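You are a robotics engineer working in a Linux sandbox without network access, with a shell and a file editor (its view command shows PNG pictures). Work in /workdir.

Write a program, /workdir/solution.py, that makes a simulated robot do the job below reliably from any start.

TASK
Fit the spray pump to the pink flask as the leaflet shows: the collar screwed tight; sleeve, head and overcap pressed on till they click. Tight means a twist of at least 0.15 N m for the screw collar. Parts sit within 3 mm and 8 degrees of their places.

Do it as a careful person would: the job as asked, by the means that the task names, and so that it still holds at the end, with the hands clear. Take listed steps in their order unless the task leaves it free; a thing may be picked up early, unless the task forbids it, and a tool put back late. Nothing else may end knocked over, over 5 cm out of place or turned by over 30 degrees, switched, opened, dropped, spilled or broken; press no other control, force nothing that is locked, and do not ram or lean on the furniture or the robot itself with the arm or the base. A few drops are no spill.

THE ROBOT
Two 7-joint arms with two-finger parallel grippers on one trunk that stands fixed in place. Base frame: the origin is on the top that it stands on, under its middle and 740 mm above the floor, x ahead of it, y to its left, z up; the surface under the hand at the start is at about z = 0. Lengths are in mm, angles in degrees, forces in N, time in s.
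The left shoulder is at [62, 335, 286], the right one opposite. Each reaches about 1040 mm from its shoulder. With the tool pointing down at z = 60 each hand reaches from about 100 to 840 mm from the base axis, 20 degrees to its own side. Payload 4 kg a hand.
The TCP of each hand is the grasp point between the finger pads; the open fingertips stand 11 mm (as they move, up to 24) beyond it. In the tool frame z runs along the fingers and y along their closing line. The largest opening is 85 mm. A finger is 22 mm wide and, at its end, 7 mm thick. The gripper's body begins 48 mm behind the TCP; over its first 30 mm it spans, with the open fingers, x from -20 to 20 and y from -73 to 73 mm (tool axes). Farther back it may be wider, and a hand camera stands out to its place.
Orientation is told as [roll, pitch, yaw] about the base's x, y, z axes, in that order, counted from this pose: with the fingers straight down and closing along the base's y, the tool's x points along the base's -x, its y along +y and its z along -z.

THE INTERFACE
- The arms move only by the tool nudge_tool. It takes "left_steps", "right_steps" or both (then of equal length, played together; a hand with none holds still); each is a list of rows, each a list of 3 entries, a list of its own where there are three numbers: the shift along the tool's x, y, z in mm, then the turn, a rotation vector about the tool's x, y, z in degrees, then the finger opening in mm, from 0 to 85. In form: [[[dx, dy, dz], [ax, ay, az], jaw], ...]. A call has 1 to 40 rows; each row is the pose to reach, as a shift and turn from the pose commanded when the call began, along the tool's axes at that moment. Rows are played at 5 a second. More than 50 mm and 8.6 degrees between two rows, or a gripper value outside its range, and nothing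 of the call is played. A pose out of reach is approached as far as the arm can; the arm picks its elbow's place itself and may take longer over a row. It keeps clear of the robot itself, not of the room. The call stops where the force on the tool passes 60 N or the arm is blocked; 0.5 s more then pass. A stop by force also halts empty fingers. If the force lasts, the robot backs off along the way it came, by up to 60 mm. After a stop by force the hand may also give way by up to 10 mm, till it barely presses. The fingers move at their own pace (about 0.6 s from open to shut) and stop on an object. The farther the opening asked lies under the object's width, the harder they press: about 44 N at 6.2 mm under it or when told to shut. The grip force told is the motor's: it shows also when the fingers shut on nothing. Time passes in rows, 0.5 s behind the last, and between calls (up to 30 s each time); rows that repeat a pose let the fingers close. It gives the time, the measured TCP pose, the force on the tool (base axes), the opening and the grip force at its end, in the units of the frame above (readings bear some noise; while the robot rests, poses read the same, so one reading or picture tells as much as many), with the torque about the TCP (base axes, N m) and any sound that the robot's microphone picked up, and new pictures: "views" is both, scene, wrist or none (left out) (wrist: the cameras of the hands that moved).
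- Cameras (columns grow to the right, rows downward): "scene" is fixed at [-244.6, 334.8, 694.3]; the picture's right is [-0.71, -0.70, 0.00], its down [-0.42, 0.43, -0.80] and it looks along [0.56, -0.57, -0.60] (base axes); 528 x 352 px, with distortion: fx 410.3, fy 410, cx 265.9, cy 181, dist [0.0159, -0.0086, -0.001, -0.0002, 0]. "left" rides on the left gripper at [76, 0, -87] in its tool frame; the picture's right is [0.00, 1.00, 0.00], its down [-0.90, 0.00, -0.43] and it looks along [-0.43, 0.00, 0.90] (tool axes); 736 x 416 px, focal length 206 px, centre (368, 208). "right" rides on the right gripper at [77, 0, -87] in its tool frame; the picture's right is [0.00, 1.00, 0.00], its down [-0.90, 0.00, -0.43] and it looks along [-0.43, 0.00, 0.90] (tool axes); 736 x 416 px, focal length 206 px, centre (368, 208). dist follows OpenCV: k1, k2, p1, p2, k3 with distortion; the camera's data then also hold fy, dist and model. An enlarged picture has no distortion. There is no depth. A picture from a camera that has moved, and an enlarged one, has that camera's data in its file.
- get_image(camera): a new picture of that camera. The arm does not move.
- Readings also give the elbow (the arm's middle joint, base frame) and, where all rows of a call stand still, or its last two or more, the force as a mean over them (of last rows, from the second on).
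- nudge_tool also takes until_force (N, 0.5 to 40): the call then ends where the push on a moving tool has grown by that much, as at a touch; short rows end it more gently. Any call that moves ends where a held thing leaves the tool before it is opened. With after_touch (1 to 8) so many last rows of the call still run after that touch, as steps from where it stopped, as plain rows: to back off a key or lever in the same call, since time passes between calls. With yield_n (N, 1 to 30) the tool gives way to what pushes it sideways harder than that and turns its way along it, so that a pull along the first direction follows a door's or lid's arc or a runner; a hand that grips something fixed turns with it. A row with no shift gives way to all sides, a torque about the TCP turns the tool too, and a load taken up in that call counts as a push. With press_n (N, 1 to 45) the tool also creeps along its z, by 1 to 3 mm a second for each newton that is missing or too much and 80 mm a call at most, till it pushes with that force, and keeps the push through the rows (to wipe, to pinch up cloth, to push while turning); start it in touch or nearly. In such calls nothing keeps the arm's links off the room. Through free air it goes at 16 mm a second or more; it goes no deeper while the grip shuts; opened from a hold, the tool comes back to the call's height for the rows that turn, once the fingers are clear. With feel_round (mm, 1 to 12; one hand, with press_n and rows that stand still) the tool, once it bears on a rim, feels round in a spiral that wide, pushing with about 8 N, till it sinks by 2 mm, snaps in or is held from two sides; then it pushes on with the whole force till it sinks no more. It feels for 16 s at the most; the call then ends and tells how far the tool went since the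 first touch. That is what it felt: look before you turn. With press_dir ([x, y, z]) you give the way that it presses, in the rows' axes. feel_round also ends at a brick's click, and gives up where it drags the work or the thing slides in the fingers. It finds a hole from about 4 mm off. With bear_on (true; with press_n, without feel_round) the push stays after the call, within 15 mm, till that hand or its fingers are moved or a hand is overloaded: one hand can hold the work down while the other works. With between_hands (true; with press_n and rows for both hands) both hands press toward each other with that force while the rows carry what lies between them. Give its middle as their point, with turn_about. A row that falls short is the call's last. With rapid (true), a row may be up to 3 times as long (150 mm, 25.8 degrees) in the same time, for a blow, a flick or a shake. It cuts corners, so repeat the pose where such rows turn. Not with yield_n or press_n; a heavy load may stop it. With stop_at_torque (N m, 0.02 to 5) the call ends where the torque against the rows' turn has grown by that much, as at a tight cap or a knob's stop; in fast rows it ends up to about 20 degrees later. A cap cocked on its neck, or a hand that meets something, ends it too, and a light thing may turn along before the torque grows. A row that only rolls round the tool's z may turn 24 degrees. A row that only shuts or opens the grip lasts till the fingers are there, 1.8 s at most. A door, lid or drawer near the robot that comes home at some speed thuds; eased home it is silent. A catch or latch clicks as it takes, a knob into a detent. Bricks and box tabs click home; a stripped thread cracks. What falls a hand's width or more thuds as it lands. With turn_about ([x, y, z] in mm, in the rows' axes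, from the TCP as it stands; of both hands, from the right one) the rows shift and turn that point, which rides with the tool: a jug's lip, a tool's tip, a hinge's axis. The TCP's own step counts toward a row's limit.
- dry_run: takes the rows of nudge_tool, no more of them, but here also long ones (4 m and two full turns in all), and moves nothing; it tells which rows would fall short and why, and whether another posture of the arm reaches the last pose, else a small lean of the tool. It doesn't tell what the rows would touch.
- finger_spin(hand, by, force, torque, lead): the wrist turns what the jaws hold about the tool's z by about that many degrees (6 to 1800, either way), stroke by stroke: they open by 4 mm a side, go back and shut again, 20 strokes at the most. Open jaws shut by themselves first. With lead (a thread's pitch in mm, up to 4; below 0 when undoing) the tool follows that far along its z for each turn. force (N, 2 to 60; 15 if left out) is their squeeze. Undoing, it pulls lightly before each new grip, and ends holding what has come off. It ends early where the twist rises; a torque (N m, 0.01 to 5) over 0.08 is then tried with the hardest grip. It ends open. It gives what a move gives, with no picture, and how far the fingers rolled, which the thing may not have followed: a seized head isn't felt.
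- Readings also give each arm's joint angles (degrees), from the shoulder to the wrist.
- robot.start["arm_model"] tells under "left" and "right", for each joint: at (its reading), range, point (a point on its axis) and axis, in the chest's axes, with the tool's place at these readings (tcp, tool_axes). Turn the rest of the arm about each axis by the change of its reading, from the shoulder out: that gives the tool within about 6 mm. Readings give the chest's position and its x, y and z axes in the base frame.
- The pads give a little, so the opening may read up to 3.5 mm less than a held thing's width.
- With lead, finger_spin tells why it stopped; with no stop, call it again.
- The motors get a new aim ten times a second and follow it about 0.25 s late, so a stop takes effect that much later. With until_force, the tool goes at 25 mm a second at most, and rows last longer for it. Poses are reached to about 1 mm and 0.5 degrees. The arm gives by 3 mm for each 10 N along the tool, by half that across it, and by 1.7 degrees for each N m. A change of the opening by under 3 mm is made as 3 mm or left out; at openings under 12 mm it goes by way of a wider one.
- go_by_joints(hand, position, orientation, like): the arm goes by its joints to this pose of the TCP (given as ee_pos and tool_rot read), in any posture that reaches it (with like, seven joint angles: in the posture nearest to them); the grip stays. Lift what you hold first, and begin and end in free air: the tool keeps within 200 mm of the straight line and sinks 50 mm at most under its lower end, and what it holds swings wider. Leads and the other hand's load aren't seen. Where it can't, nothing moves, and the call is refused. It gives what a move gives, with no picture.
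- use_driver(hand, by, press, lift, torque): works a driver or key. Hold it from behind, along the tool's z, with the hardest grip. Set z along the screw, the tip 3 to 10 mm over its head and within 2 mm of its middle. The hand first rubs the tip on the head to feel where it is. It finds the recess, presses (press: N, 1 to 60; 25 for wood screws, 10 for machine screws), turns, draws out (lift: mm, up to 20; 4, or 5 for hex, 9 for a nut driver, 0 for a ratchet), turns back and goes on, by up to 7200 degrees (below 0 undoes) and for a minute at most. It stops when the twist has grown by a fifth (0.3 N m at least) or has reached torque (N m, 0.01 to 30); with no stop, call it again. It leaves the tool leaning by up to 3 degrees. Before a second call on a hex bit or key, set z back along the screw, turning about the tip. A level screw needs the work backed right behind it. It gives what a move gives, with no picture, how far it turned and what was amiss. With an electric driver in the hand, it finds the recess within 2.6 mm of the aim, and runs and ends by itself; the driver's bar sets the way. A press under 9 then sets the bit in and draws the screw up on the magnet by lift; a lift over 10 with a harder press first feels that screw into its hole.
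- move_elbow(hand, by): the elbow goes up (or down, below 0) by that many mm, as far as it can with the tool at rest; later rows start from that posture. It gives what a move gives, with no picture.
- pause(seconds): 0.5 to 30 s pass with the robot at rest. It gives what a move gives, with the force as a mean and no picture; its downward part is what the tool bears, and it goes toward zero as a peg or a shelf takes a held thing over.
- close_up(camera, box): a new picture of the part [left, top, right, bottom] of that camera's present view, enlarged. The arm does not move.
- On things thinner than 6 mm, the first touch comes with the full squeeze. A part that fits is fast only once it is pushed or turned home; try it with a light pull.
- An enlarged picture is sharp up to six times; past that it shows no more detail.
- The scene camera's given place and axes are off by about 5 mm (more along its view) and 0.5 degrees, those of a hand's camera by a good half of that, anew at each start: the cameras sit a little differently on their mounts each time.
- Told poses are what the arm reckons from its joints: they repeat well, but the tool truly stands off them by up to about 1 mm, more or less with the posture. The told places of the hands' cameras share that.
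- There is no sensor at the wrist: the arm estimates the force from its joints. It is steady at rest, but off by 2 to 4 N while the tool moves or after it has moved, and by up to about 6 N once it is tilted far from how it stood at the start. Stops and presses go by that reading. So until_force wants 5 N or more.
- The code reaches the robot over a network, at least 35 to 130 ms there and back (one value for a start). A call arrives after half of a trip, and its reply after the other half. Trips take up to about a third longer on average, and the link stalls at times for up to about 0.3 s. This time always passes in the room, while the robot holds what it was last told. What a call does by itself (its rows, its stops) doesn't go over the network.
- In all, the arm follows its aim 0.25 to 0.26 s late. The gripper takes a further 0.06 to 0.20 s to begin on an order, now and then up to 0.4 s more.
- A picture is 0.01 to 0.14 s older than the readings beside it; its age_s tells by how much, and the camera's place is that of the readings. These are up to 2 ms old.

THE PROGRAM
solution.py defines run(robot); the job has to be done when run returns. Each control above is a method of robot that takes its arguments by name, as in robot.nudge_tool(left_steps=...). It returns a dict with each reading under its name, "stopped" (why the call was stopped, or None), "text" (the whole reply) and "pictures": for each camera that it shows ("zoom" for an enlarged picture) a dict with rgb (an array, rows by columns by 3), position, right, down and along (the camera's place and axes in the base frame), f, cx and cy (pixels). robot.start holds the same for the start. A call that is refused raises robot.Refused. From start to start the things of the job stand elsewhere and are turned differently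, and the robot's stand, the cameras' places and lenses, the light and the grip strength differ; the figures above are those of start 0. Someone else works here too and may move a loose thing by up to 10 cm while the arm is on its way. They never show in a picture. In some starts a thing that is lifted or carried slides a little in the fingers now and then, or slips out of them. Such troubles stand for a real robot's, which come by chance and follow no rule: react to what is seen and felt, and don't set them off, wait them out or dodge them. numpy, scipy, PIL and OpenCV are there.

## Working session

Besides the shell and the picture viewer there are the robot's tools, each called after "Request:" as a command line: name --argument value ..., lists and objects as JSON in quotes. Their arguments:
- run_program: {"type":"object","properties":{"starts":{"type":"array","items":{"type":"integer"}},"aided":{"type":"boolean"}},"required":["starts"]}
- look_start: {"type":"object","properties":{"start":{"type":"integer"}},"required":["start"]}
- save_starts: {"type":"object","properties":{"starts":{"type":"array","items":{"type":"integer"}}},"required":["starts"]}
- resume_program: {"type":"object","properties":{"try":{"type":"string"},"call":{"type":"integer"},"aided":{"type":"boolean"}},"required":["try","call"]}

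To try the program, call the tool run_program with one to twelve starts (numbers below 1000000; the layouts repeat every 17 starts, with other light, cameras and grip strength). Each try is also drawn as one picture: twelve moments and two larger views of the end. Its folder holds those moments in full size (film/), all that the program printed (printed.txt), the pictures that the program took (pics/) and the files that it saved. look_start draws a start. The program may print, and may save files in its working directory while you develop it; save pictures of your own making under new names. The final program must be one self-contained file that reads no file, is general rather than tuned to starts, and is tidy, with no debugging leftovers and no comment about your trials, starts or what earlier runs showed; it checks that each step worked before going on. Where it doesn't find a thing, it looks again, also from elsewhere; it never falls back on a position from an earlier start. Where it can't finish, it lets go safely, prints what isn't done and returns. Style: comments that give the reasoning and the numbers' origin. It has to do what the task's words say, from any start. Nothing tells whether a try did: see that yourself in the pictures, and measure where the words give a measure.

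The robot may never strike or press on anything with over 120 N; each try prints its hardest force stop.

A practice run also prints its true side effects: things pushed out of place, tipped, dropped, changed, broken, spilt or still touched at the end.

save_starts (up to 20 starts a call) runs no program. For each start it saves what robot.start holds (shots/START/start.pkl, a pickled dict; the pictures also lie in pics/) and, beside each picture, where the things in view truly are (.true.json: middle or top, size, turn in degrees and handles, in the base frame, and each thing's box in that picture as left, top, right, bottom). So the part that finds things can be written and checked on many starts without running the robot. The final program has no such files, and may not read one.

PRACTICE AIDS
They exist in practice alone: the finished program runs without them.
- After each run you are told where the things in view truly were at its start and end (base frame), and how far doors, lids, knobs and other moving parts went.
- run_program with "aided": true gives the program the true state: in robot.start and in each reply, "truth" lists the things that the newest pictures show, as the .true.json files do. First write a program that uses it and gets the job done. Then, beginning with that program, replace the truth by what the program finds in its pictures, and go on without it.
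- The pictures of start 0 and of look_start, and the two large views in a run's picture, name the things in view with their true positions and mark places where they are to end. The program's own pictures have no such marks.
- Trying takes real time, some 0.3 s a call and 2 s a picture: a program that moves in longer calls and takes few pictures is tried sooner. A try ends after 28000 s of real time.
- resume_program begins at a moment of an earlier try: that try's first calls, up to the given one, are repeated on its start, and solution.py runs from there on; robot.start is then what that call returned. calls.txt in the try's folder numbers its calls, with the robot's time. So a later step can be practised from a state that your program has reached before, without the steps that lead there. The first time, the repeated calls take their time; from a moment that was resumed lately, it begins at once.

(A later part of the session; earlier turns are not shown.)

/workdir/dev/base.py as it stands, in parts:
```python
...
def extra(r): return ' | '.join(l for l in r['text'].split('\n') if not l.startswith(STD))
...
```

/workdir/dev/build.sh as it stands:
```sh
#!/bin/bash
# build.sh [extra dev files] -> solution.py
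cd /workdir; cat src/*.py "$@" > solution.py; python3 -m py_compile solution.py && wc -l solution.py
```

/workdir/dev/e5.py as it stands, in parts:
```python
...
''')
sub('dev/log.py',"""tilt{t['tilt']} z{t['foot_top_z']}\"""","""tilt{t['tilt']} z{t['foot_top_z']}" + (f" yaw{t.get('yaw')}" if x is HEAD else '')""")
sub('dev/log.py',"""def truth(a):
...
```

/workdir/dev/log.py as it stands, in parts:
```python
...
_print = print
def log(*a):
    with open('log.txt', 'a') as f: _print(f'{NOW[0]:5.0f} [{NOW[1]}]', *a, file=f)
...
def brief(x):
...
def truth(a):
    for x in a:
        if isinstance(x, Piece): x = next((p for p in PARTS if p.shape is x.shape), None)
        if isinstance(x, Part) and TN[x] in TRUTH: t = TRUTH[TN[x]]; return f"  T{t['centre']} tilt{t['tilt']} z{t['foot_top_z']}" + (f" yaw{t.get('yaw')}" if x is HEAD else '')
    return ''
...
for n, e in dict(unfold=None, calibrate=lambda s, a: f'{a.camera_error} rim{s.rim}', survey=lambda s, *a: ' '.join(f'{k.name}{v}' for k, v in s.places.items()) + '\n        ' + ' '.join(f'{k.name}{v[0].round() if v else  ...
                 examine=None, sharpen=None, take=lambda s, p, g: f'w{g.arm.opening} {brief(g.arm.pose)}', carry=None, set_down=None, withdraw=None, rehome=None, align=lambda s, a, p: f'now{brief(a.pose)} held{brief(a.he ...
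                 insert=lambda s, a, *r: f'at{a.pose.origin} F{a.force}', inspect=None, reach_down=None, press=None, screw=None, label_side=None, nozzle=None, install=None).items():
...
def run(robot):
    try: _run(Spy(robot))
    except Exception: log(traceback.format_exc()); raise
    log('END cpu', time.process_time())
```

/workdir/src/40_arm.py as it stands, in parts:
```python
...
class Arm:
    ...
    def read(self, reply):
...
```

Request:
run_program --starts '[3,4,6,7,8,9,10,11,12,13,14,16]' --aided true

```text
start 3: the program crashed; ended at 174 s after 113 calls; force stops 0; side effects: sp seal is still touched; picture: runs/026_start3/film.png
truly, at the start (base frame, mm): neck seal middle [276.0, 174.0, 5.0], turned -76.0 degrees; pump body middle [360.0, 375.0, 54.0], turned -107.0 degrees; pump spring middle [374.0, 272.0, 3.0], turned -53.0 degrees; pump piston middle [319.0, 242.0, 30.0], turned -107.0 degrees; screw collar middle [247.0, -146.0, 13.0], turned 54.0 degrees; collar sleeve middle [424.0, -194.0, 11.0], turned -171.0 degrees; spray head middle [430.0, -14.0, 7.0], turned 78.0 degrees; spray overcap middle [276.0, -14.0, 21.0], turned 139.0 degrees; square spray flask middle [350.0, 50.0, 58.0], turned -90.0 degrees; closure holder middle [340.0, -170.0, 9.0], turned -90.0 degrees; leaflet middle [580.0, 71.0, 133.0], turned -98.0 degrees; pump holder middle [339.0, 309.0, 41.0], turned -107.0 degrees
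truly, at the end (base frame, mm): neck seal middle [350.0, 50.0, 124.0], turned -91.0 degrees; pump body middle [360.0, 375.0, 54.0], turned -107.0 degrees; pump piston middle [319.0, 242.0, 30.0], turned -107.0 degrees; screw collar middle [247.0, -146.0, 13.0], turned 54.0 degrees; collar sleeve middle [424.0, -194.0, 11.0], turned -171.0 degrees; spray head middle [430.0, -14.0, 7.0], turned 78.0 degrees; spray overcap middle [276.0, -14.0, 21.0], turned 139.0 degrees; square spray flask middle [350.0, 50.0, 58.0], turned -90.0 degrees; leaflet middle [580.0, 71.0, 133.0], turned -98.0 degrees; closure holder middle [340.0, -170.0, 9.0], turned -90.0 degrees; pump holder middle [339.0, 309.0, 41.0], turned -107.0 degrees
Traceback (most recent call last):
  File "solution.py", line 2316, in run
    try: _run(Spy(robot))
         ~~~~^^^^^^^^^^^^
  File "solution.py", line 2201, in run
    fitter.install(part)
    ~~~~~~~~~~~~~~^^^^^^
  File "solution.py", line 2301, in install
    _install(s, part)
    ~~~~~~~~^^^^^^^^^
  File "solution.py", line 2267, in g
    try: r = f(*a, **k)
             ~^^^^^^^^^
  File "solution.py", line 2181, in install
    self.put_on(self.fetch(part, self.goals(part)), part)
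    ~~~~~~~~~~~^^^^^^^^^^^^^^^^^^^^^^^^^^^^^^^^^^^^^^^^^^
  File "solution.py", line 2001, in put_on
    pose = self.align(arm, part, axis)
  File "solution.py", line 2269, in g
    log(name, *(map(brief, b) if args else ()), '->', brief(r), extra(*a) if extra else '', truth(b), f'cpu{time.process_time()-t0:.0f}' if time.process_time() - t0 > 3 else '')
                                                                ~~~~~^^^^
TypeError: <lambda>() takes 3 positional arguments but 4 were given

start 4: the program crashed; ended at 176 s after 117 calls; force stops 0; side effects: sp seal is still touched; picture: runs/026_start4/film.png
truly, at the start (base frame, mm): neck seal middle [370.0, 267.0, 5.0], turned 78.0 degrees; pump body middle [207.0, 300.0, 54.0], turned -74.0 degrees; pump spring middle [330.0, 294.0, 9.0], turned -178.0 degrees; pump piston middle [244.0, 167.0, 30.0], turned -74.0 degrees; screw collar middle [221.0, 80.0, 13.0], turned 73.0 degrees; collar sleeve middle [232.0, -293.0, 11.0], turned 112.0 degrees; spray head middle [341.0, 55.0, 7.0], turned -102.0 degrees; spray overcap middle [360.0, -150.0, 21.0], turned 70.0 degrees; square spray flask middle [300.0, 0.0, 58.0], turned -90.0 degrees; leaflet middle [546.0, 104.0, 133.0], turned -95.0 degrees; pump holder middle [225.0, 234.0, 41.0], turned -74.0 degrees; closure holder middle [290.0, -220.0, 9.0], turned -90.0 degrees
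truly, at the end (base frame, mm): neck seal middle [301.0, 0.0, 126.0], turned 41.0 degrees; pump body middle [207.0, 300.0, 54.0], turned -74.0 degrees; pump spring middle [330.0, 294.0, 9.0], turned -178.0 degrees; screw collar middle [221.0, 80.0, 13.0], turned 73.0 degrees; collar sleeve middle [232.0, -293.0, 11.0], turned 112.0 degrees; spray head middle [341.0, 55.0, 7.0], turned -102.0 degrees; spray overcap middle [360.0, -150.0, 21.0], turned 70.0 degrees; square spray flask middle [300.0, 0.0, 58.0], turned -90.0 degrees; closure holder middle [290.0, -220.0, 9.0], turned -90.0 degrees; leaflet middle [546.0, 104.0, 133.0], turned -95.0 degrees; pump holder middle [225.0, 234.0, 41.0], turned -74.0 degrees
Traceback (most recent call last):
  File "solution.py", line 2316, in run
    try: _run(Spy(robot))
         ~~~~^^^^^^^^^^^^
  File "solution.py", line 2201, in run
    fitter.install(part)
    ~~~~~~~~~~~~~~^^^^^^
  File "solution.py", line 2301, in install
    _install(s, part)
    ~~~~~~~~^^^^^^^^^
  File "solution.py", line 2267, in g
    try: r = f(*a, **k)
             ~^^^^^^^^^
  File "solution.py", line 2181, in install
    self.put_on(self.fetch(part, self.goals(part)), part)
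    ~~~~~~~~~~~^^^^^^^^^^^^^^^^^^^^^^^^^^^^^^^^^^^^^^^^^^
  File "solution.py", line 2001, in put_on
    pose = self.align(arm, part, axis)
  File "solution.py", line 2269, in g
    log(name, *(map(brief, b) if args else ()), '->', brief(r), extra(*a) if extra else '', truth(b), f'cpu{time.process_time()-t0:.0f}' if time.process_time() - t0 > 3 else '')
                                                                ~~~~~^^^^
TypeError: <lambda>() takes 3 positional arguments but 4 were given

start 6: the program crashed; ended at 177 s after 117 calls; force stops 0; side effects: sp seal is still touched; picture: runs/026_start6/film.png
truly, at the start (base frame, mm): neck seal middle [217.0, -10.0, 5.0], turned -89.0 degrees; pump body middle [116.0, 53.0, 54.0], turned -77.0 degrees; pump spring middle [194.0, 120.0, 9.0], turned -30.0 degrees; pump piston middle [146.0, -82.0, 30.0], turned -77.0 degrees; screw collar middle [188.0, -206.0, 13.0], turned 122.0 degrees; collar sleeve middle [163.0, -273.0, 11.0], turned 159.0 degrees; spray head middle [328.0, 13.0, 7.0], turned 14.0 degrees; spray overcap middle [323.0, -350.0, 21.0], turned -151.0 degrees; leaflet middle [490.0, -6.0, 133.0], turned -85.0 degrees; closure holder middle [240.0, -320.0, 9.0], turned -90.0 degrees; square spray flask middle [250.0, -100.0, 58.0], turned -90.0 degrees
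truly, at the end (base frame, mm): neck seal middle [249.0, -98.0, 128.0], turned -114.0 degrees; pump body middle [116.0, 53.0, 54.0], turned -77.0 degrees; pump spring middle [194.0, 120.0, 9.0], turned -30.0 degrees; pump piston middle [146.0, -82.0, 30.0], turned -77.0 degrees; screw collar middle [188.0, -206.0, 13.0], turned 122.0 degrees; collar sleeve middle [163.0, -273.0, 11.0], turned 159.0 degrees; spray head middle [328.0, 13.0, 7.0], turned 14.0 degrees; spray overcap middle [323.0, -350.0, 21.0], turned -151.0 degrees; square spray flask middle [250.0, -100.0, 58.0], turned -90.0 degrees; pump holder middle [131.0, -14.0, 41.0], turned -77.0 degrees; leaflet middle [490.0, -6.0, 133.0], turned -85.0 degrees; closure holder middle [240.0, -320.0, 9.0], turned -90.0 degrees
Traceback (most recent call last):
  File "solution.py", line 2316, in run
    try: _run(Spy(robot))
         ~~~~^^^^^^^^^^^^
  File "solution.py", line 2201, in run
    fitter.install(part)
    ~~~~~~~~~~~~~~^^^^^^
  File "solution.py", line 2301, in install
    _install(s, part)
    ~~~~~~~~^^^^^^^^^
  File "solution.py", line 2267, in g
    try: r = f(*a, **k)
             ~^^^^^^^^^
  File "solution.py", line 2181, in install
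    self.put_on(self.fetch(part, self.goals(part)), part)
    ~~~~~~~~~~~^^^^^^^^^^^^^^^^^^^^^^^^^^^^^^^^^^^^^^^^^^
  File "solution.py", line 2001, in put_on
    pose = self.align(arm, part, axis)
  File "solution.py", line 2269, in g
    log(name, *(map(brief, b) if args else ()), '->', brief(r), extra(*a) if extra else '', truth(b), f'cpu{time.process_time()-t0:.0f}' if time.process_time() - t0 > 3 else '')
                                                                ~~~~~^^^^
TypeError: <lambda>() takes 3 positional arguments but 4 were given

start 7: the program crashed; ended at 188 s after 121 calls; force stops 0; side effects: sp seal is still touched; picture: runs/026_start7/film.png
truly, at the start (base frame, mm): neck seal middle [577.0, 37.0, 5.0], turned 99.0 degrees; pump body middle [875.0, -22.0, 54.0], turned -174.0 degrees; pump spring middle [692.0, -55.0, 9.0], turned -24.0 degrees; pump piston middle [738.0, -37.0, 30.0], turned -174.0 degrees; screw collar middle [715.0, 51.0, 13.0], turned -129.0 degrees; collar sleeve middle [524.0, -108.0, 11.0], turned -102.0 degrees; spray head middle [526.0, -12.0, 7.0], turned -124.0 degrees; spray overcap middle [291.0, -110.0, 21.0], turned -158.0 degrees; leaflet middle [587.0, -255.0, 133.0], turned 176.0 degrees; closure holder middle [380.0, -40.0, 9.0], turned -180.0 degrees; square spray flask middle [600.0, -50.0, 58.0], turned 180.0 degrees
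truly, at the end (base frame, mm): neck seal middle [600.0, -50.0, 125.0], turned 87.0 degrees; pump body middle [875.0, -22.0, 54.0], turned -174.0 degrees; pump spring middle [692.0, -55.0, 9.0], turned -24.0 degrees; pump piston middle [738.0, -37.0, 30.0], turned -174.0 degrees; screw collar middle [715.0, 51.0, 13.0], turned -129.0 degrees; collar sleeve middle [524.0, -108.0, 11.0], turned -102.0 degrees; spray head middle [526.0, -12.0, 7.0], turned -124.0 degrees; spray overcap middle [291.0, -110.0, 21.0], turned -158.0 degrees; square spray flask middle [600.0, -50.0, 58.0], turned 180.0 degrees; leaflet middle [587.0, -255.0, 133.0], turned 176.0 degrees; closure holder middle [380.0, -40.0, 9.0], turned -180.0 degrees; pump holder middle [807.0, -29.0, 41.0], turned -174.0 degrees
Traceback (most recent call last):
  File "solution.py", line 2316, in run
    try: _run(Spy(robot))
         ~~~~^^^^^^^^^^^^
  File "solution.py", line 2201, in run
    fitter.install(part)
    ~~~~~~~~~~~~~~^^^^^^
  File "solution.py", line 2301, in install
    _install(s, part)
    ~~~~~~~~^^^^^^^^^
  File "solution.py", line 2267, in g
    try: r = f(*a, **k)
             ~^^^^^^^^^
  File "solution.py", line 2181, in install
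    self.put_on(self.fetch(part, self.goals(part)), part)
    ~~~~~~~~~~~^^^^^^^^^^^^^^^^^^^^^^^^^^^^^^^^^^^^^^^^^^
  File "solution.py", line 2001, in put_on
    pose = self.align(arm, part, axis)
  File "solution.py", line 2269, in g
    log(name, *(map(brief, b) if args else ()), '->', brief(r), extra(*a) if extra else '', truth(b), f'cpu{time.process_time()-t0:.0f}' if time.process_time() - t0 > 3 else '')
                                                                ~~~~~^^^^
TypeError: <lambda>() takes 3 positional arguments but 4 were given

start 8: the program crashed; ended at 189 s after 118 calls; force stops 0; side effects: sp seal is still touched; picture: runs/026_start8/film.png
truly, at the start (base frame, mm): neck seal middle [350.0, 291.0, 5.0], turned -102.0 degrees; pump body middle [271.0, 376.0, 54.0], turned -84.0 degrees; pump piston middle [285.0, 238.0, 30.0], turned -84.0 degrees; screw collar middle [221.0, -308.0, 13.0], turned -126.0 degrees; collar sleeve middle [368.0, 14.0, 11.0], turned 71.0 degrees; spray head middle [246.0, -196.0, 7.0], turned -146.0 degrees; spray overcap middle [218.0, -71.0, 21.0], turned -63.0 degrees; leaflet middle [591.0, 29.0, 133.0], turned -96.0 degrees; pump holder middle [278.0, 308.0, 41.0], turned -84.0 degrees; closure holder middle [290.0, -170.0, 9.0], turned -90.0 degrees; square spray flask middle [300.0, 50.0, 58.0], turned -90.0 degrees
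truly, at the end (base frame, mm): neck seal middle [299.0, 51.0, 125.0], turned -159.0 degrees; pump body middle [271.0, 376.0, 54.0], turned -84.0 degrees; pump piston middle [285.0, 238.0, 30.0], turned -84.0 degrees; screw collar middle [221.0, -308.0, 13.0], turned -126.0 degrees; collar sleeve middle [368.0, 14.0, 11.0], turned 71.0 degrees; spray head middle [246.0, -196.0, 7.0], turned -146.0 degrees; spray overcap middle [218.0, -71.0, 21.0], turned -63.0 degrees; square spray flask middle [300.0, 50.0, 58.0], turned -90.0 degrees; closure holder middle [290.0, -170.0, 9.0], turned -90.0 degrees; leaflet middle [591.0, 29.0, 133.0], turned -96.0 degrees; pump holder middle [278.0, 308.0, 41.0], turned -84.0 degrees
Traceback (most recent call last):
  File "solution.py", line 2316, in run
    try: _run(Spy(robot))
         ~~~~^^^^^^^^^^^^
  File "solution.py", line 2201, in run
    fitter.install(part)
    ~~~~~~~~~~~~~~^^^^^^
  File "solution.py", line 2301, in install
    _install(s, part)
    ~~~~~~~~^^^^^^^^^
  File "solution.py", line 2267, in g
    try: r = f(*a, **k)
             ~^^^^^^^^^
  File "solution.py", line 2181, in install
    self.put_on(self.fetch(part, self.goals(part)), part)
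    ~~~~~~~~~~~^^^^^^^^^^^^^^^^^^^^^^^^^^^^^^^^^^^^^^^^^^
  File "solution.py", line 2001, in put_on
    pose = self.align(arm, part, axis)
  File "solution.py", line 2269, in g
    log(name, *(map(brief, b) if args else ()), '->', brief(r), extra(*a) if extra else '', truth(b), f'cpu{time.process_time()-t0:.0f}' if time.process_time() - t0 > 3 else '')
                                                                ~~~~~^^^^
TypeError: <lambda>() takes 3 positional arguments but 4 were given

start 9: the program crashed; ended at 163 s after 113 calls; force stops 0; side effects: sp seal is still touched; picture: runs/026_start9/film.png
truly, at the start (base frame, mm): neck seal middle [394.0, 169.0, 5.0], turned 45.0 degrees; pump body middle [261.0, 244.0, 54.0], turned -92.0 degrees; pump piston middle [256.0, 106.0, 30.0], turned -92.0 degrees; screw collar middle [413.0, -335.0, 13.0], turned 45.0 degrees; collar sleeve middle [255.0, 10.0, 11.0], turned 48.0 degrees; spray head middle [312.0, 45.0, 7.0], turned -94.0 degrees; spray overcap middle [357.0, -141.0, 21.0], turned -50.0 degrees; leaflet middle [562.0, -12.0, 133.0], turned -83.0 degrees; square spray flask middle [350.0, -50.0, 58.0], turned -90.0 degrees; closure holder middle [314.0, -246.0, 9.0], turned -88.0 degrees; pump holder middle [258.0, 176.0, 41.0], turned -92.0 degrees
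truly, at the end (base frame, mm): neck seal middle [349.0, -50.0, 127.0], turned 24.0 degrees; pump body middle [261.0, 244.0, 54.0], turned -92.0 degrees; pump piston middle [256.0, 106.0, 30.0], turned -92.0 degrees; screw collar middle [413.0, -335.0, 13.0], turned 45.0 degrees; collar sleeve middle [255.0, 10.0, 11.0], turned 48.0 degrees; spray head middle [312.0, 45.0, 7.0], turned -94.0 degrees; spray overcap middle [357.0, -141.0, 21.0], turned -50.0 degrees; square spray flask middle [350.0, -50.0, 58.0], turned -90.0 degrees; leaflet middle [562.0, -12.0, 133.0], turned -83.0 degrees; closure holder middle [314.0, -246.0, 9.0], turned -88.0 degrees; pump holder middle [258.0, 176.0, 41.0], turned -92.0 degrees
Traceback (most recent call last):
  File "solution.py", line 2316, in run
    try: _run(Spy(robot))
         ~~~~^^^^^^^^^^^^
  File "solution.py", line 2201, in run
    fitter.install(part)
    ~~~~~~~~~~~~~~^^^^^^
  File "solution.py", line 2301, in install
    _install(s, part)
    ~~~~~~~~^^^^^^^^^
  File "solution.py", line 2267, in g
    try: r = f(*a, **k)
             ~^^^^^^^^^
  File "solution.py", line 2181, in install
    self.put_on(self.fetch(part, self.goals(part)), part)
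    ~~~~~~~~~~~^^^^^^^^^^^^^^^^^^^^^^^^^^^^^^^^^^^^^^^^^^
  File "solution.py", line 2001, in put_on
    pose = self.align(arm, part, axis)
  File "solution.py", line 2269, in g
    log(name, *(map(brief, b) if args else ()), '->', brief(r), extra(*a) if extra else '', truth(b), f'cpu{time.process_time()-t0:.0f}' if time.process_time() - t0 > 3 else '')
                                                                ~~~~~^^^^
TypeError: <lambda>() takes 3 positional arguments but 4 were given

start 10: the program crashed; ended at 176 s after 119 calls; force stops 0; side effects: sp seal is still touched; picture: runs/026_start10/film.png
truly, at the start (base frame, mm): neck seal middle [320.0, 74.0, 5.0], turned 131.0 degrees; pump body middle [317.0, 301.0, 54.0], turned -90.0 degrees; pump spring middle [287.0, -141.0, 9.0], turned 36.0 degrees; pump piston middle [318.0, 162.0, 30.0], turned -90.0 degrees; screw collar middle [322.0, -66.0, 13.0], turned -99.0 degrees; collar sleeve middle [418.0, 17.0, 11.0], turned -93.0 degrees; spray head middle [325.0, -259.0, 7.0], turned -173.0 degrees; spray overcap middle [345.0, -388.0, 21.0], turned -139.0 degrees; square spray flask middle [350.0, 0.0, 58.0], turned -90.0 degrees; leaflet middle [623.0, -72.0, 133.0], turned -87.0 degrees; closure holder middle [363.0, -217.0, 9.0], turned -93.0 degrees; pump holder middle [317.0, 232.0, 41.0], turned -90.0 degrees
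truly, at the end (base frame, mm): neck seal middle [350.0, -1.0, 125.0], turned 73.0 degrees; pump body middle [317.0, 301.0, 54.0], turned -90.0 degrees; pump spring middle [287.0, -141.0, 9.0], turned 36.0 degrees; pump piston middle [318.0, 162.0, 30.0], turned -90.0 degrees; screw collar middle [322.0, -66.0, 13.0], turned -99.0 degrees; collar sleeve middle [418.0, 17.0, 11.0], turned -93.0 degrees; spray head middle [325.0, -259.0, 7.0], turned -173.0 degrees; spray overcap middle [345.0, -388.0, 21.0], turned -139.0 degrees; square spray flask middle [350.0, 0.0, 58.0], turned -90.0 degrees; closure holder middle [363.0, -217.0, 9.0], turned -93.0 degrees; leaflet middle [623.0, -72.0, 133.0], turned -87.0 degrees; pump holder middle [317.0, 232.0, 41.0], turned -90.0 degrees
Traceback (most recent call last):
  File "solution.py", line 2316, in run
    try: _run(Spy(robot))
         ~~~~^^^^^^^^^^^^
  File "solution.py", line 2201, in run
    fitter.install(part)
    ~~~~~~~~~~~~~~^^^^^^
  File "solution.py", line 2301, in install
    _install(s, part)
    ~~~~~~~~^^^^^^^^^
  File "solution.py", line 2267, in g
    try: r = f(*a, **k)
             ~^^^^^^^^^
  File "solution.py", line 2181, in install
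    self.put_on(self.fetch(part, self.goals(part)), part)
    ~~~~~~~~~~~^^^^^^^^^^^^^^^^^^^^^^^^^^^^^^^^^^^^^^^^^^
  File "solution.py", line 2001, in put_on
    pose = self.align(arm, part, axis)
  File "solution.py", line 2269, in g
    log(name, *(map(brief, b) if args else ()), '->', brief(r), extra(*a) if extra else '', truth(b), f'cpu{time.process_time()-t0:.0f}' if time.process_time() - t0 > 3 else '')
                                                                ~~~~~^^^^
TypeError: <lambda>() takes 3 positional arguments but 4 were given

start 11: the program crashed; ended at 338 s after 206 calls; force stops 0; side effects: sp seal is still touched; picture: runs/026_start11/film.png
truly, at the start (base frame, mm): neck seal middle [337.0, 322.0, 5.0], turned 33.0 degrees; pump body middle [218.0, 333.0, 54.0], turned -111.0 degrees; pump piston middle [169.0, 204.0, 30.0], turned -111.0 degrees; screw collar middle [233.0, 81.0, 13.0], turned 3.0 degrees; collar sleeve middle [202.0, -193.0, 11.0], turned -81.0 degrees; spray head middle [327.0, -9.0, 6.0], turned -90.0 degrees; spray overcap middle [381.0, -181.0, 21.0], turned 74.0 degrees; square spray flask middle [300.0, 50.0, 58.0], turned -90.0 degrees; leaflet middle [559.0, 26.0, 133.0], turned -98.0 degrees; pump holder middle [194.0, 269.0, 41.0], turned -111.0 degrees; closure holder middle [250.0, -195.0, 9.0], turned -115.0 degrees
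truly, at the end (base frame, mm): neck seal middle [302.0, 50.0, 127.0], turned 79.0 degrees; pump body middle [218.0, 333.0, 54.0], turned -111.0 degrees; pump spring middle [387.0, 58.0, 9.0], turned 91.0 degrees; pump piston middle [169.0, 204.0, 30.0], turned -111.0 degrees; screw collar middle [233.0, 81.0, 13.0], turned 3.0 degrees; collar sleeve middle [202.0, -193.0, 11.0], turned -81.0 degrees; spray head middle [327.0, -9.0, 6.0], turned -90.0 degrees; spray overcap middle [381.0, -181.0, 21.0], turned 74.0 degrees; square spray flask middle [300.0, 50.0, 58.0], turned -90.0 degrees; leaflet middle [559.0, 26.0, 133.0], turned -98.0 degrees; closure holder middle [250.0, -195.0, 9.0], turned -115.0 degrees; pump holder middle [194.0, 269.0, 41.0], turned -111.0 degrees
Trying again, as the left hand did not get where it should (stopped in row 10 (left hand): the held thing left the tool; the commanded pose is now the measured one).
Traceback (most recent call last):
  File "solution.py", line 2316, in run
    try: _run(Spy(robot))
         ~~~~^^^^^^^^^^^^
  File "solution.py", line 2201, in run
    fitter.install(part)
    ~~~~~~~~~~~~~~^^^^^^
  File "solution.py", line 2301, in install
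    _install(s, part)
    ~~~~~~~~^^^^^^^^^
  File "solution.py", line 2267, in g
    try: r = f(*a, **k)
             ~^^^^^^^^^
  File "solution.py", line 2181, in install
    self.put_on(self.fetch(part, self.goals(part)), part)
    ~~~~~~~~~~~^^^^^^^^^^^^^^^^^^^^^^^^^^^^^^^^^^^^^^^^^^
  File "solution.py", line 2001, in put_on
    pose = self.align(arm, part, axis)
  File "solution.py", line 2269, in g
    log(name, *(map(brief, b) if args else ()), '->', brief(r), extra(*a) if extra else '', truth(b), f'cpu{time.process_time()-t0:.0f}' if time.process_time() - t0 > 3 else '')
                                                                ~~~~~^^^^
TypeError: <lambda>() takes 3 positional arguments but 4 were given

start 12: the program crashed; ended at 171 s after 113 calls; force stops 0; side effects: sp seal is still touched; picture: runs/026_start12/film.png
truly, at the start (base frame, mm): neck seal middle [423.0, 7.0, 5.0], turned -148.0 degrees; pump body middle [394.0, 350.0, 54.0], turned -127.0 degrees; pump spring middle [251.0, -23.0, 9.0], turned -84.0 degrees; screw collar middle [337.0, -254.0, 14.0], turned 105.0 degrees; collar sleeve middle [416.0, 56.0, 11.0], turned -68.0 degrees; spray head middle [252.0, -264.0, 7.0], turned 161.0 degrees; spray overcap middle [356.0, -54.0, 18.0], turned -6.0 degrees; leaflet middle [615.0, 20.0, 133.0], turned -83.0 degrees; square spray flask middle [350.0, 50.0, 58.0], turned -90.0 degrees; closure holder middle [367.0, -184.0, 9.0], turned -70.0 degrees; pump holder middle [352.0, 296.0, 41.0], turned -127.0 degrees
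truly, at the end (base frame, mm): neck seal middle [351.0, 50.0, 125.0], turned -141.0 degrees; pump body middle [394.0, 350.0, 54.0], turned -127.0 degrees; screw collar middle [337.0, -254.0, 14.0], turned 105.0 degrees; collar sleeve middle [416.0, 56.0, 11.0], turned -68.0 degrees; spray head middle [252.0, -264.0, 7.0], turned 161.0 degrees; spray overcap middle [356.0, -54.0, 18.0], turned -6.0 degrees; square spray flask middle [350.0, 50.0, 58.0], turned -90.0 degrees; leaflet middle [615.0, 20.0, 133.0], turned -83.0 degrees; closure holder middle [367.0, -184.0, 9.0], turned -70.0 degrees; pump holder middle [352.0, 296.0, 41.0], turned -127.0 degrees
Traceback (most recent call last):
  File "solution.py", line 2316, in run
    try: _run(Spy(robot))
         ~~~~^^^^^^^^^^^^
  File "solution.py", line 2201, in run
    fitter.install(part)
    ~~~~~~~~~~~~~~^^^^^^
  File "solution.py", line 2301, in install
    _install(s, part)
    ~~~~~~~~^^^^^^^^^
  File "solution.py", line 2267, in g
    try: r = f(*a, **k)
             ~^^^^^^^^^
  File "solution.py", line 2181, in install
    self.put_on(self.fetch(part, self.goals(part)), part)
    ~~~~~~~~~~~^^^^^^^^^^^^^^^^^^^^^^^^^^^^^^^^^^^^^^^^^^
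  File "solution.py", line 2001, in put_on
    pose = self.align(arm, part, axis)
  File "solution.py", line 2269, in g
    log(name, *(map(brief, b) if args else ()), '->', brief(r), extra(*a) if extra else '', truth(b), f'cpu{time.process_time()-t0:.0f}' if time.process_time() - t0 > 3 else '')
                                                                ~~~~~^^^^
TypeError: <lambda>() takes 3 positional arguments but 4 were given

start 13: the program crashed; ended at 175 s after 113 calls; force stops 0; side effects: sp seal is still touched; picture: runs/026_start13/film.png
truly, at the start (base frame, mm): neck seal middle [375.0, 268.0, 5.0], turned 45.0 degrees; pump body middle [233.0, 327.0, 54.0], turned -91.0 degrees; pump spring middle [192.0, 95.0, 9.0], turned 156.0 degrees; pump piston middle [230.0, 189.0, 30.0], turned -91.0 degrees; screw collar middle [193.0, -175.0, 13.0], turned 24.0 degrees; collar sleeve middle [353.0, 61.0, 11.0], turned -102.0 degrees; spray head middle [362.0, 133.0, 7.0], turned -85.0 degrees; spray overcap middle [315.0, -336.0, 21.0], turned 155.0 degrees; leaflet middle [514.0, -77.0, 133.0], turned -96.0 degrees; square spray flask middle [300.0, 50.0, 58.0], turned -90.0 degrees; pump holder middle [232.0, 259.0, 41.0], turned -91.0 degrees; closure holder middle [290.0, -170.0, 9.0], turned -90.0 degrees
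truly, at the end (base frame, mm): neck seal middle [300.0, 50.0, 124.0], turned 7.0 degrees; pump body middle [233.0, 327.0, 54.0], turned -91.0 degrees; pump spring middle [192.0, 95.0, 9.0], turned 156.0 degrees; pump piston middle [230.0, 189.0, 30.0], turned -91.0 degrees; screw collar middle [193.0, -175.0, 13.0], turned 24.0 degrees; collar sleeve middle [353.0, 61.0, 11.0], turned -102.0 degrees; spray head middle [362.0, 133.0, 7.0], turned -85.0 degrees; spray overcap middle [315.0, -336.0, 21.0], turned 155.0 degrees; square spray flask middle [300.0, 50.0, 58.0], turned -90.0 degrees; leaflet middle [514.0, -77.0, 133.0], turned -96.0 degrees; closure holder middle [290.0, -170.0, 9.0], turned -90.0 degrees; pump holder middle [232.0, 259.0, 41.0], turned -91.0 degrees
Traceback (most recent call last):
  File "solution.py", line 2316, in run
    try: _run(Spy(robot))
         ~~~~^^^^^^^^^^^^
  File "solution.py", line 2201, in run
    fitter.install(part)
    ~~~~~~~~~~~~~~^^^^^^
  File "solution.py", line 2301, in install
    _install(s, part)
    ~~~~~~~~^^^^^^^^^
  File "solution.py", line 2267, in g
    try: r = f(*a, **k)
             ~^^^^^^^^^
  File "solution.py", line 2181, in install
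    self.put_on(self.fetch(part, self.goals(part)), part)
    ~~~~~~~~~~~^^^^^^^^^^^^^^^^^^^^^^^^^^^^^^^^^^^^^^^^^^
  File "solution.py", line 2001, in put_on
    pose = self.align(arm, part, axis)
  File "solution.py", line 2269, in g
    log(name, *(map(brief, b) if args else ()), '->', brief(r), extra(*a) if extra else '', truth(b), f'cpu{time.process_time()-t0:.0f}' if time.process_time() - t0 > 3 else '')
                                                                ~~~~~^^^^
TypeError: <lambda>() takes 3 positional arguments but 4 were given

start 14: the program crashed; ended at 166 s after 113 calls; force stops 0; side effects: sp seal is still touched; picture: runs/026_start14/film.png
truly, at the start (base frame, mm): neck seal middle [410.0, 323.0, 5.0], turned -106.0 degrees; pump body middle [308.0, 314.0, 54.0], turned -76.0 degrees; pump piston middle [341.0, 179.0, 30.0], turned -76.0 degrees; screw collar middle [288.0, 111.0, 13.0], turned 103.0 degrees; collar sleeve middle [278.0, -239.0, 11.0], turned 123.0 degrees; spray head middle [429.0, 13.0, 7.0], turned -92.0 degrees; spray overcap middle [340.0, -116.0, 19.0], turned 104.0 degrees; square spray flask middle [350.0, 50.0, 58.0], turned -90.0 degrees; leaflet middle [556.0, 148.0, 133.0], turned -88.0 degrees; closure holder middle [436.0, -188.0, 9.0], turned -71.0 degrees; pump holder middle [324.0, 247.0, 41.0], turned -76.0 degrees
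truly, at the end (base frame, mm): neck seal middle [352.0, 47.0, 124.0], turned -115.0 degrees; pump body middle [308.0, 314.0, 54.0], turned -76.0 degrees; pump piston middle [341.0, 179.0, 30.0], turned -76.0 degrees; screw collar middle [288.0, 111.0, 13.0], turned 103.0 degrees; collar sleeve middle [278.0, -239.0, 11.0], turned 123.0 degrees; spray head middle [429.0, 13.0, 7.0], turned -92.0 degrees; spray overcap middle [340.0, -116.0, 19.0], turned 104.0 degrees; square spray flask middle [350.0, 50.0, 58.0], turned -90.0 degrees; leaflet middle [556.0, 148.0, 133.0], turned -88.0 degrees; pump holder middle [324.0, 247.0, 41.0], turned -76.0 degrees; closure holder middle [436.0, -188.0, 9.0], turned -71.0 degrees
Traceback (most recent call last):
  File "solution.py", line 2316, in run
    try: _run(Spy(robot))
         ~~~~^^^^^^^^^^^^
  File "solution.py", line 2201, in run
    fitter.install(part)
    ~~~~~~~~~~~~~~^^^^^^
  File "solution.py", line 2301, in install
    _install(s, part)
    ~~~~~~~~^^^^^^^^^
  File "solution.py", line 2267, in g
    try: r = f(*a, **k)
             ~^^^^^^^^^
  File "solution.py", line 2181, in install
    self.put_on(self.fetch(part, self.goals(part)), part)
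    ~~~~~~~~~~~^^^^^^^^^^^^^^^^^^^^^^^^^^^^^^^^^^^^^^^^^^
  File "solution.py", line 2001, in put_on
    pose = self.align(arm, part, axis)
  File "solution.py", line 2269, in g
    log(name, *(map(brief, b) if args else ()), '->', brief(r), extra(*a) if extra else '', truth(b), f'cpu{time.process_time()-t0:.0f}' if time.process_time() - t0 > 3 else '')
                                                                ~~~~~^^^^
TypeError: <lambda>() takes 3 positional arguments but 4 were given

start 16: the program crashed; ended at 188 s after 121 calls; force stops 0; side effects: sp seal is still touched; picture: runs/026_start16/film.png
truly, at the start (base frame, mm): neck seal middle [215.0, 176.0, 5.0], turned -170.0 degrees; pump body middle [350.0, 322.0, 54.0], turned -104.0 degrees; pump spring middle [239.0, 371.0, 9.0], turned -75.0 degrees; pump piston middle [316.0, 188.0, 30.0], turned -104.0 degrees; screw collar middle [373.0, 19.0, 13.0], turned 64.0 degrees; collar sleeve middle [321.0, -115.0, 17.0], turned -20.0 degrees; spray overcap middle [240.0, -32.0, 21.0], turned -135.0 degrees; leaflet middle [577.0, 11.0, 133.0], turned -84.0 degrees; pump holder middle [333.0, 255.0, 41.0], turned -104.0 degrees; square spray flask middle [300.0, 50.0, 58.0], turned -90.0 degrees; closure holder middle [330.0, -204.0, 9.0], turned -113.0 degrees
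truly, at the end (base frame, mm): neck seal middle [300.0, 49.0, 125.0], turned 178.0 degrees; pump body middle [350.0, 322.0, 54.0], turned -104.0 degrees; pump piston middle [316.0, 188.0, 30.0], turned -104.0 degrees; screw collar middle [373.0, 19.0, 13.0], turned 64.0 degrees; collar sleeve middle [321.0, -115.0, 17.0], turned -20.0 degrees; spray head middle [202.0, -190.0, 7.0], turned -157.0 degrees; spray overcap middle [240.0, -32.0, 21.0], turned -135.0 degrees; square spray flask middle [300.0, 50.0, 58.0], turned -90.0 degrees; pump holder middle [333.0, 255.0, 41.0], turned -104.0 degrees; leaflet middle [577.0, 11.0, 133.0], turned -84.0 degrees; closure holder middle [330.0, -204.0, 9.0], turned -113.0 degrees
Traceback (most recent call last):
  File "solution.py", line 2316, in run
    try: _run(Spy(robot))
         ~~~~^^^^^^^^^^^^
  File "solution.py", line 2201, in run
    fitter.install(part)
    ~~~~~~~~~~~~~~^^^^^^
  File "solution.py", line 2301, in install
    _install(s, part)
    ~~~~~~~~^^^^^^^^^
  File "solution.py", line 2267, in g
    try: r = f(*a, **k)
             ~^^^^^^^^^
  File "solution.py", line 2181, in install
    self.put_on(self.fetch(part, self.goals(part)), part)
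    ~~~~~~~~~~~^^^^^^^^^^^^^^^^^^^^^^^^^^^^^^^^^^^^^^^^^^
  File "solution.py", line 2001, in put_on
    pose = self.align(arm, part, axis)
  File "solution.py", line 2269, in g
    log(name, *(map(brief, b) if args else ()), '->', brief(r), extra(*a) if extra else '', truth(b), f'cpu{time.process_time()-t0:.0f}' if time.process_time() - t0 > 3 else '')
                                                                ~~~~~^^^^
TypeError: <lambda>() takes 3 positional arguments but 4 were given
```

```bash
cd /workdir && python3 - <<'EOF'
s=open('dev/log.py').read()
s=s.replace("align=lambda s, a, p:","align=lambda s, a, *r:")
s=s.replace("""        log(name, *(map(brief, b) if args else ()), '->', brief(r), extra(*a) if extra else '', truth(b), f'cpu{time.process_time()-t0:.0f}' if time.process_time() - t0 > 3 else '')
""","""        try: log(name, *(map(brief, b) if args else ()), '->', brief(r), extra(*a) if extra else '', truth(b), f'cpu{time.process_time()-t0:.0f}' if time.process_time() - t0 > 3 else '')
        except Exception as e: log(name, 'LOGFAIL', repr(e))
""")
s=s.replace("except Exception: log(traceback.format_exc()); raise","except Exception as e: log('CRASH', traceback.format_exc()); _print('CRASH', repr(e)[:100])")
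open('dev/log.py','w').write(s)
EOF
python3 -m pyflakes --version 2>/dev/null; dev/build.sh dev/log.py; rm -rf runs/026_*; df -h /workdir | tail -1
```

```text
2319 solution.py
/dev/vda        252G  4.0G   78G   5% /
```

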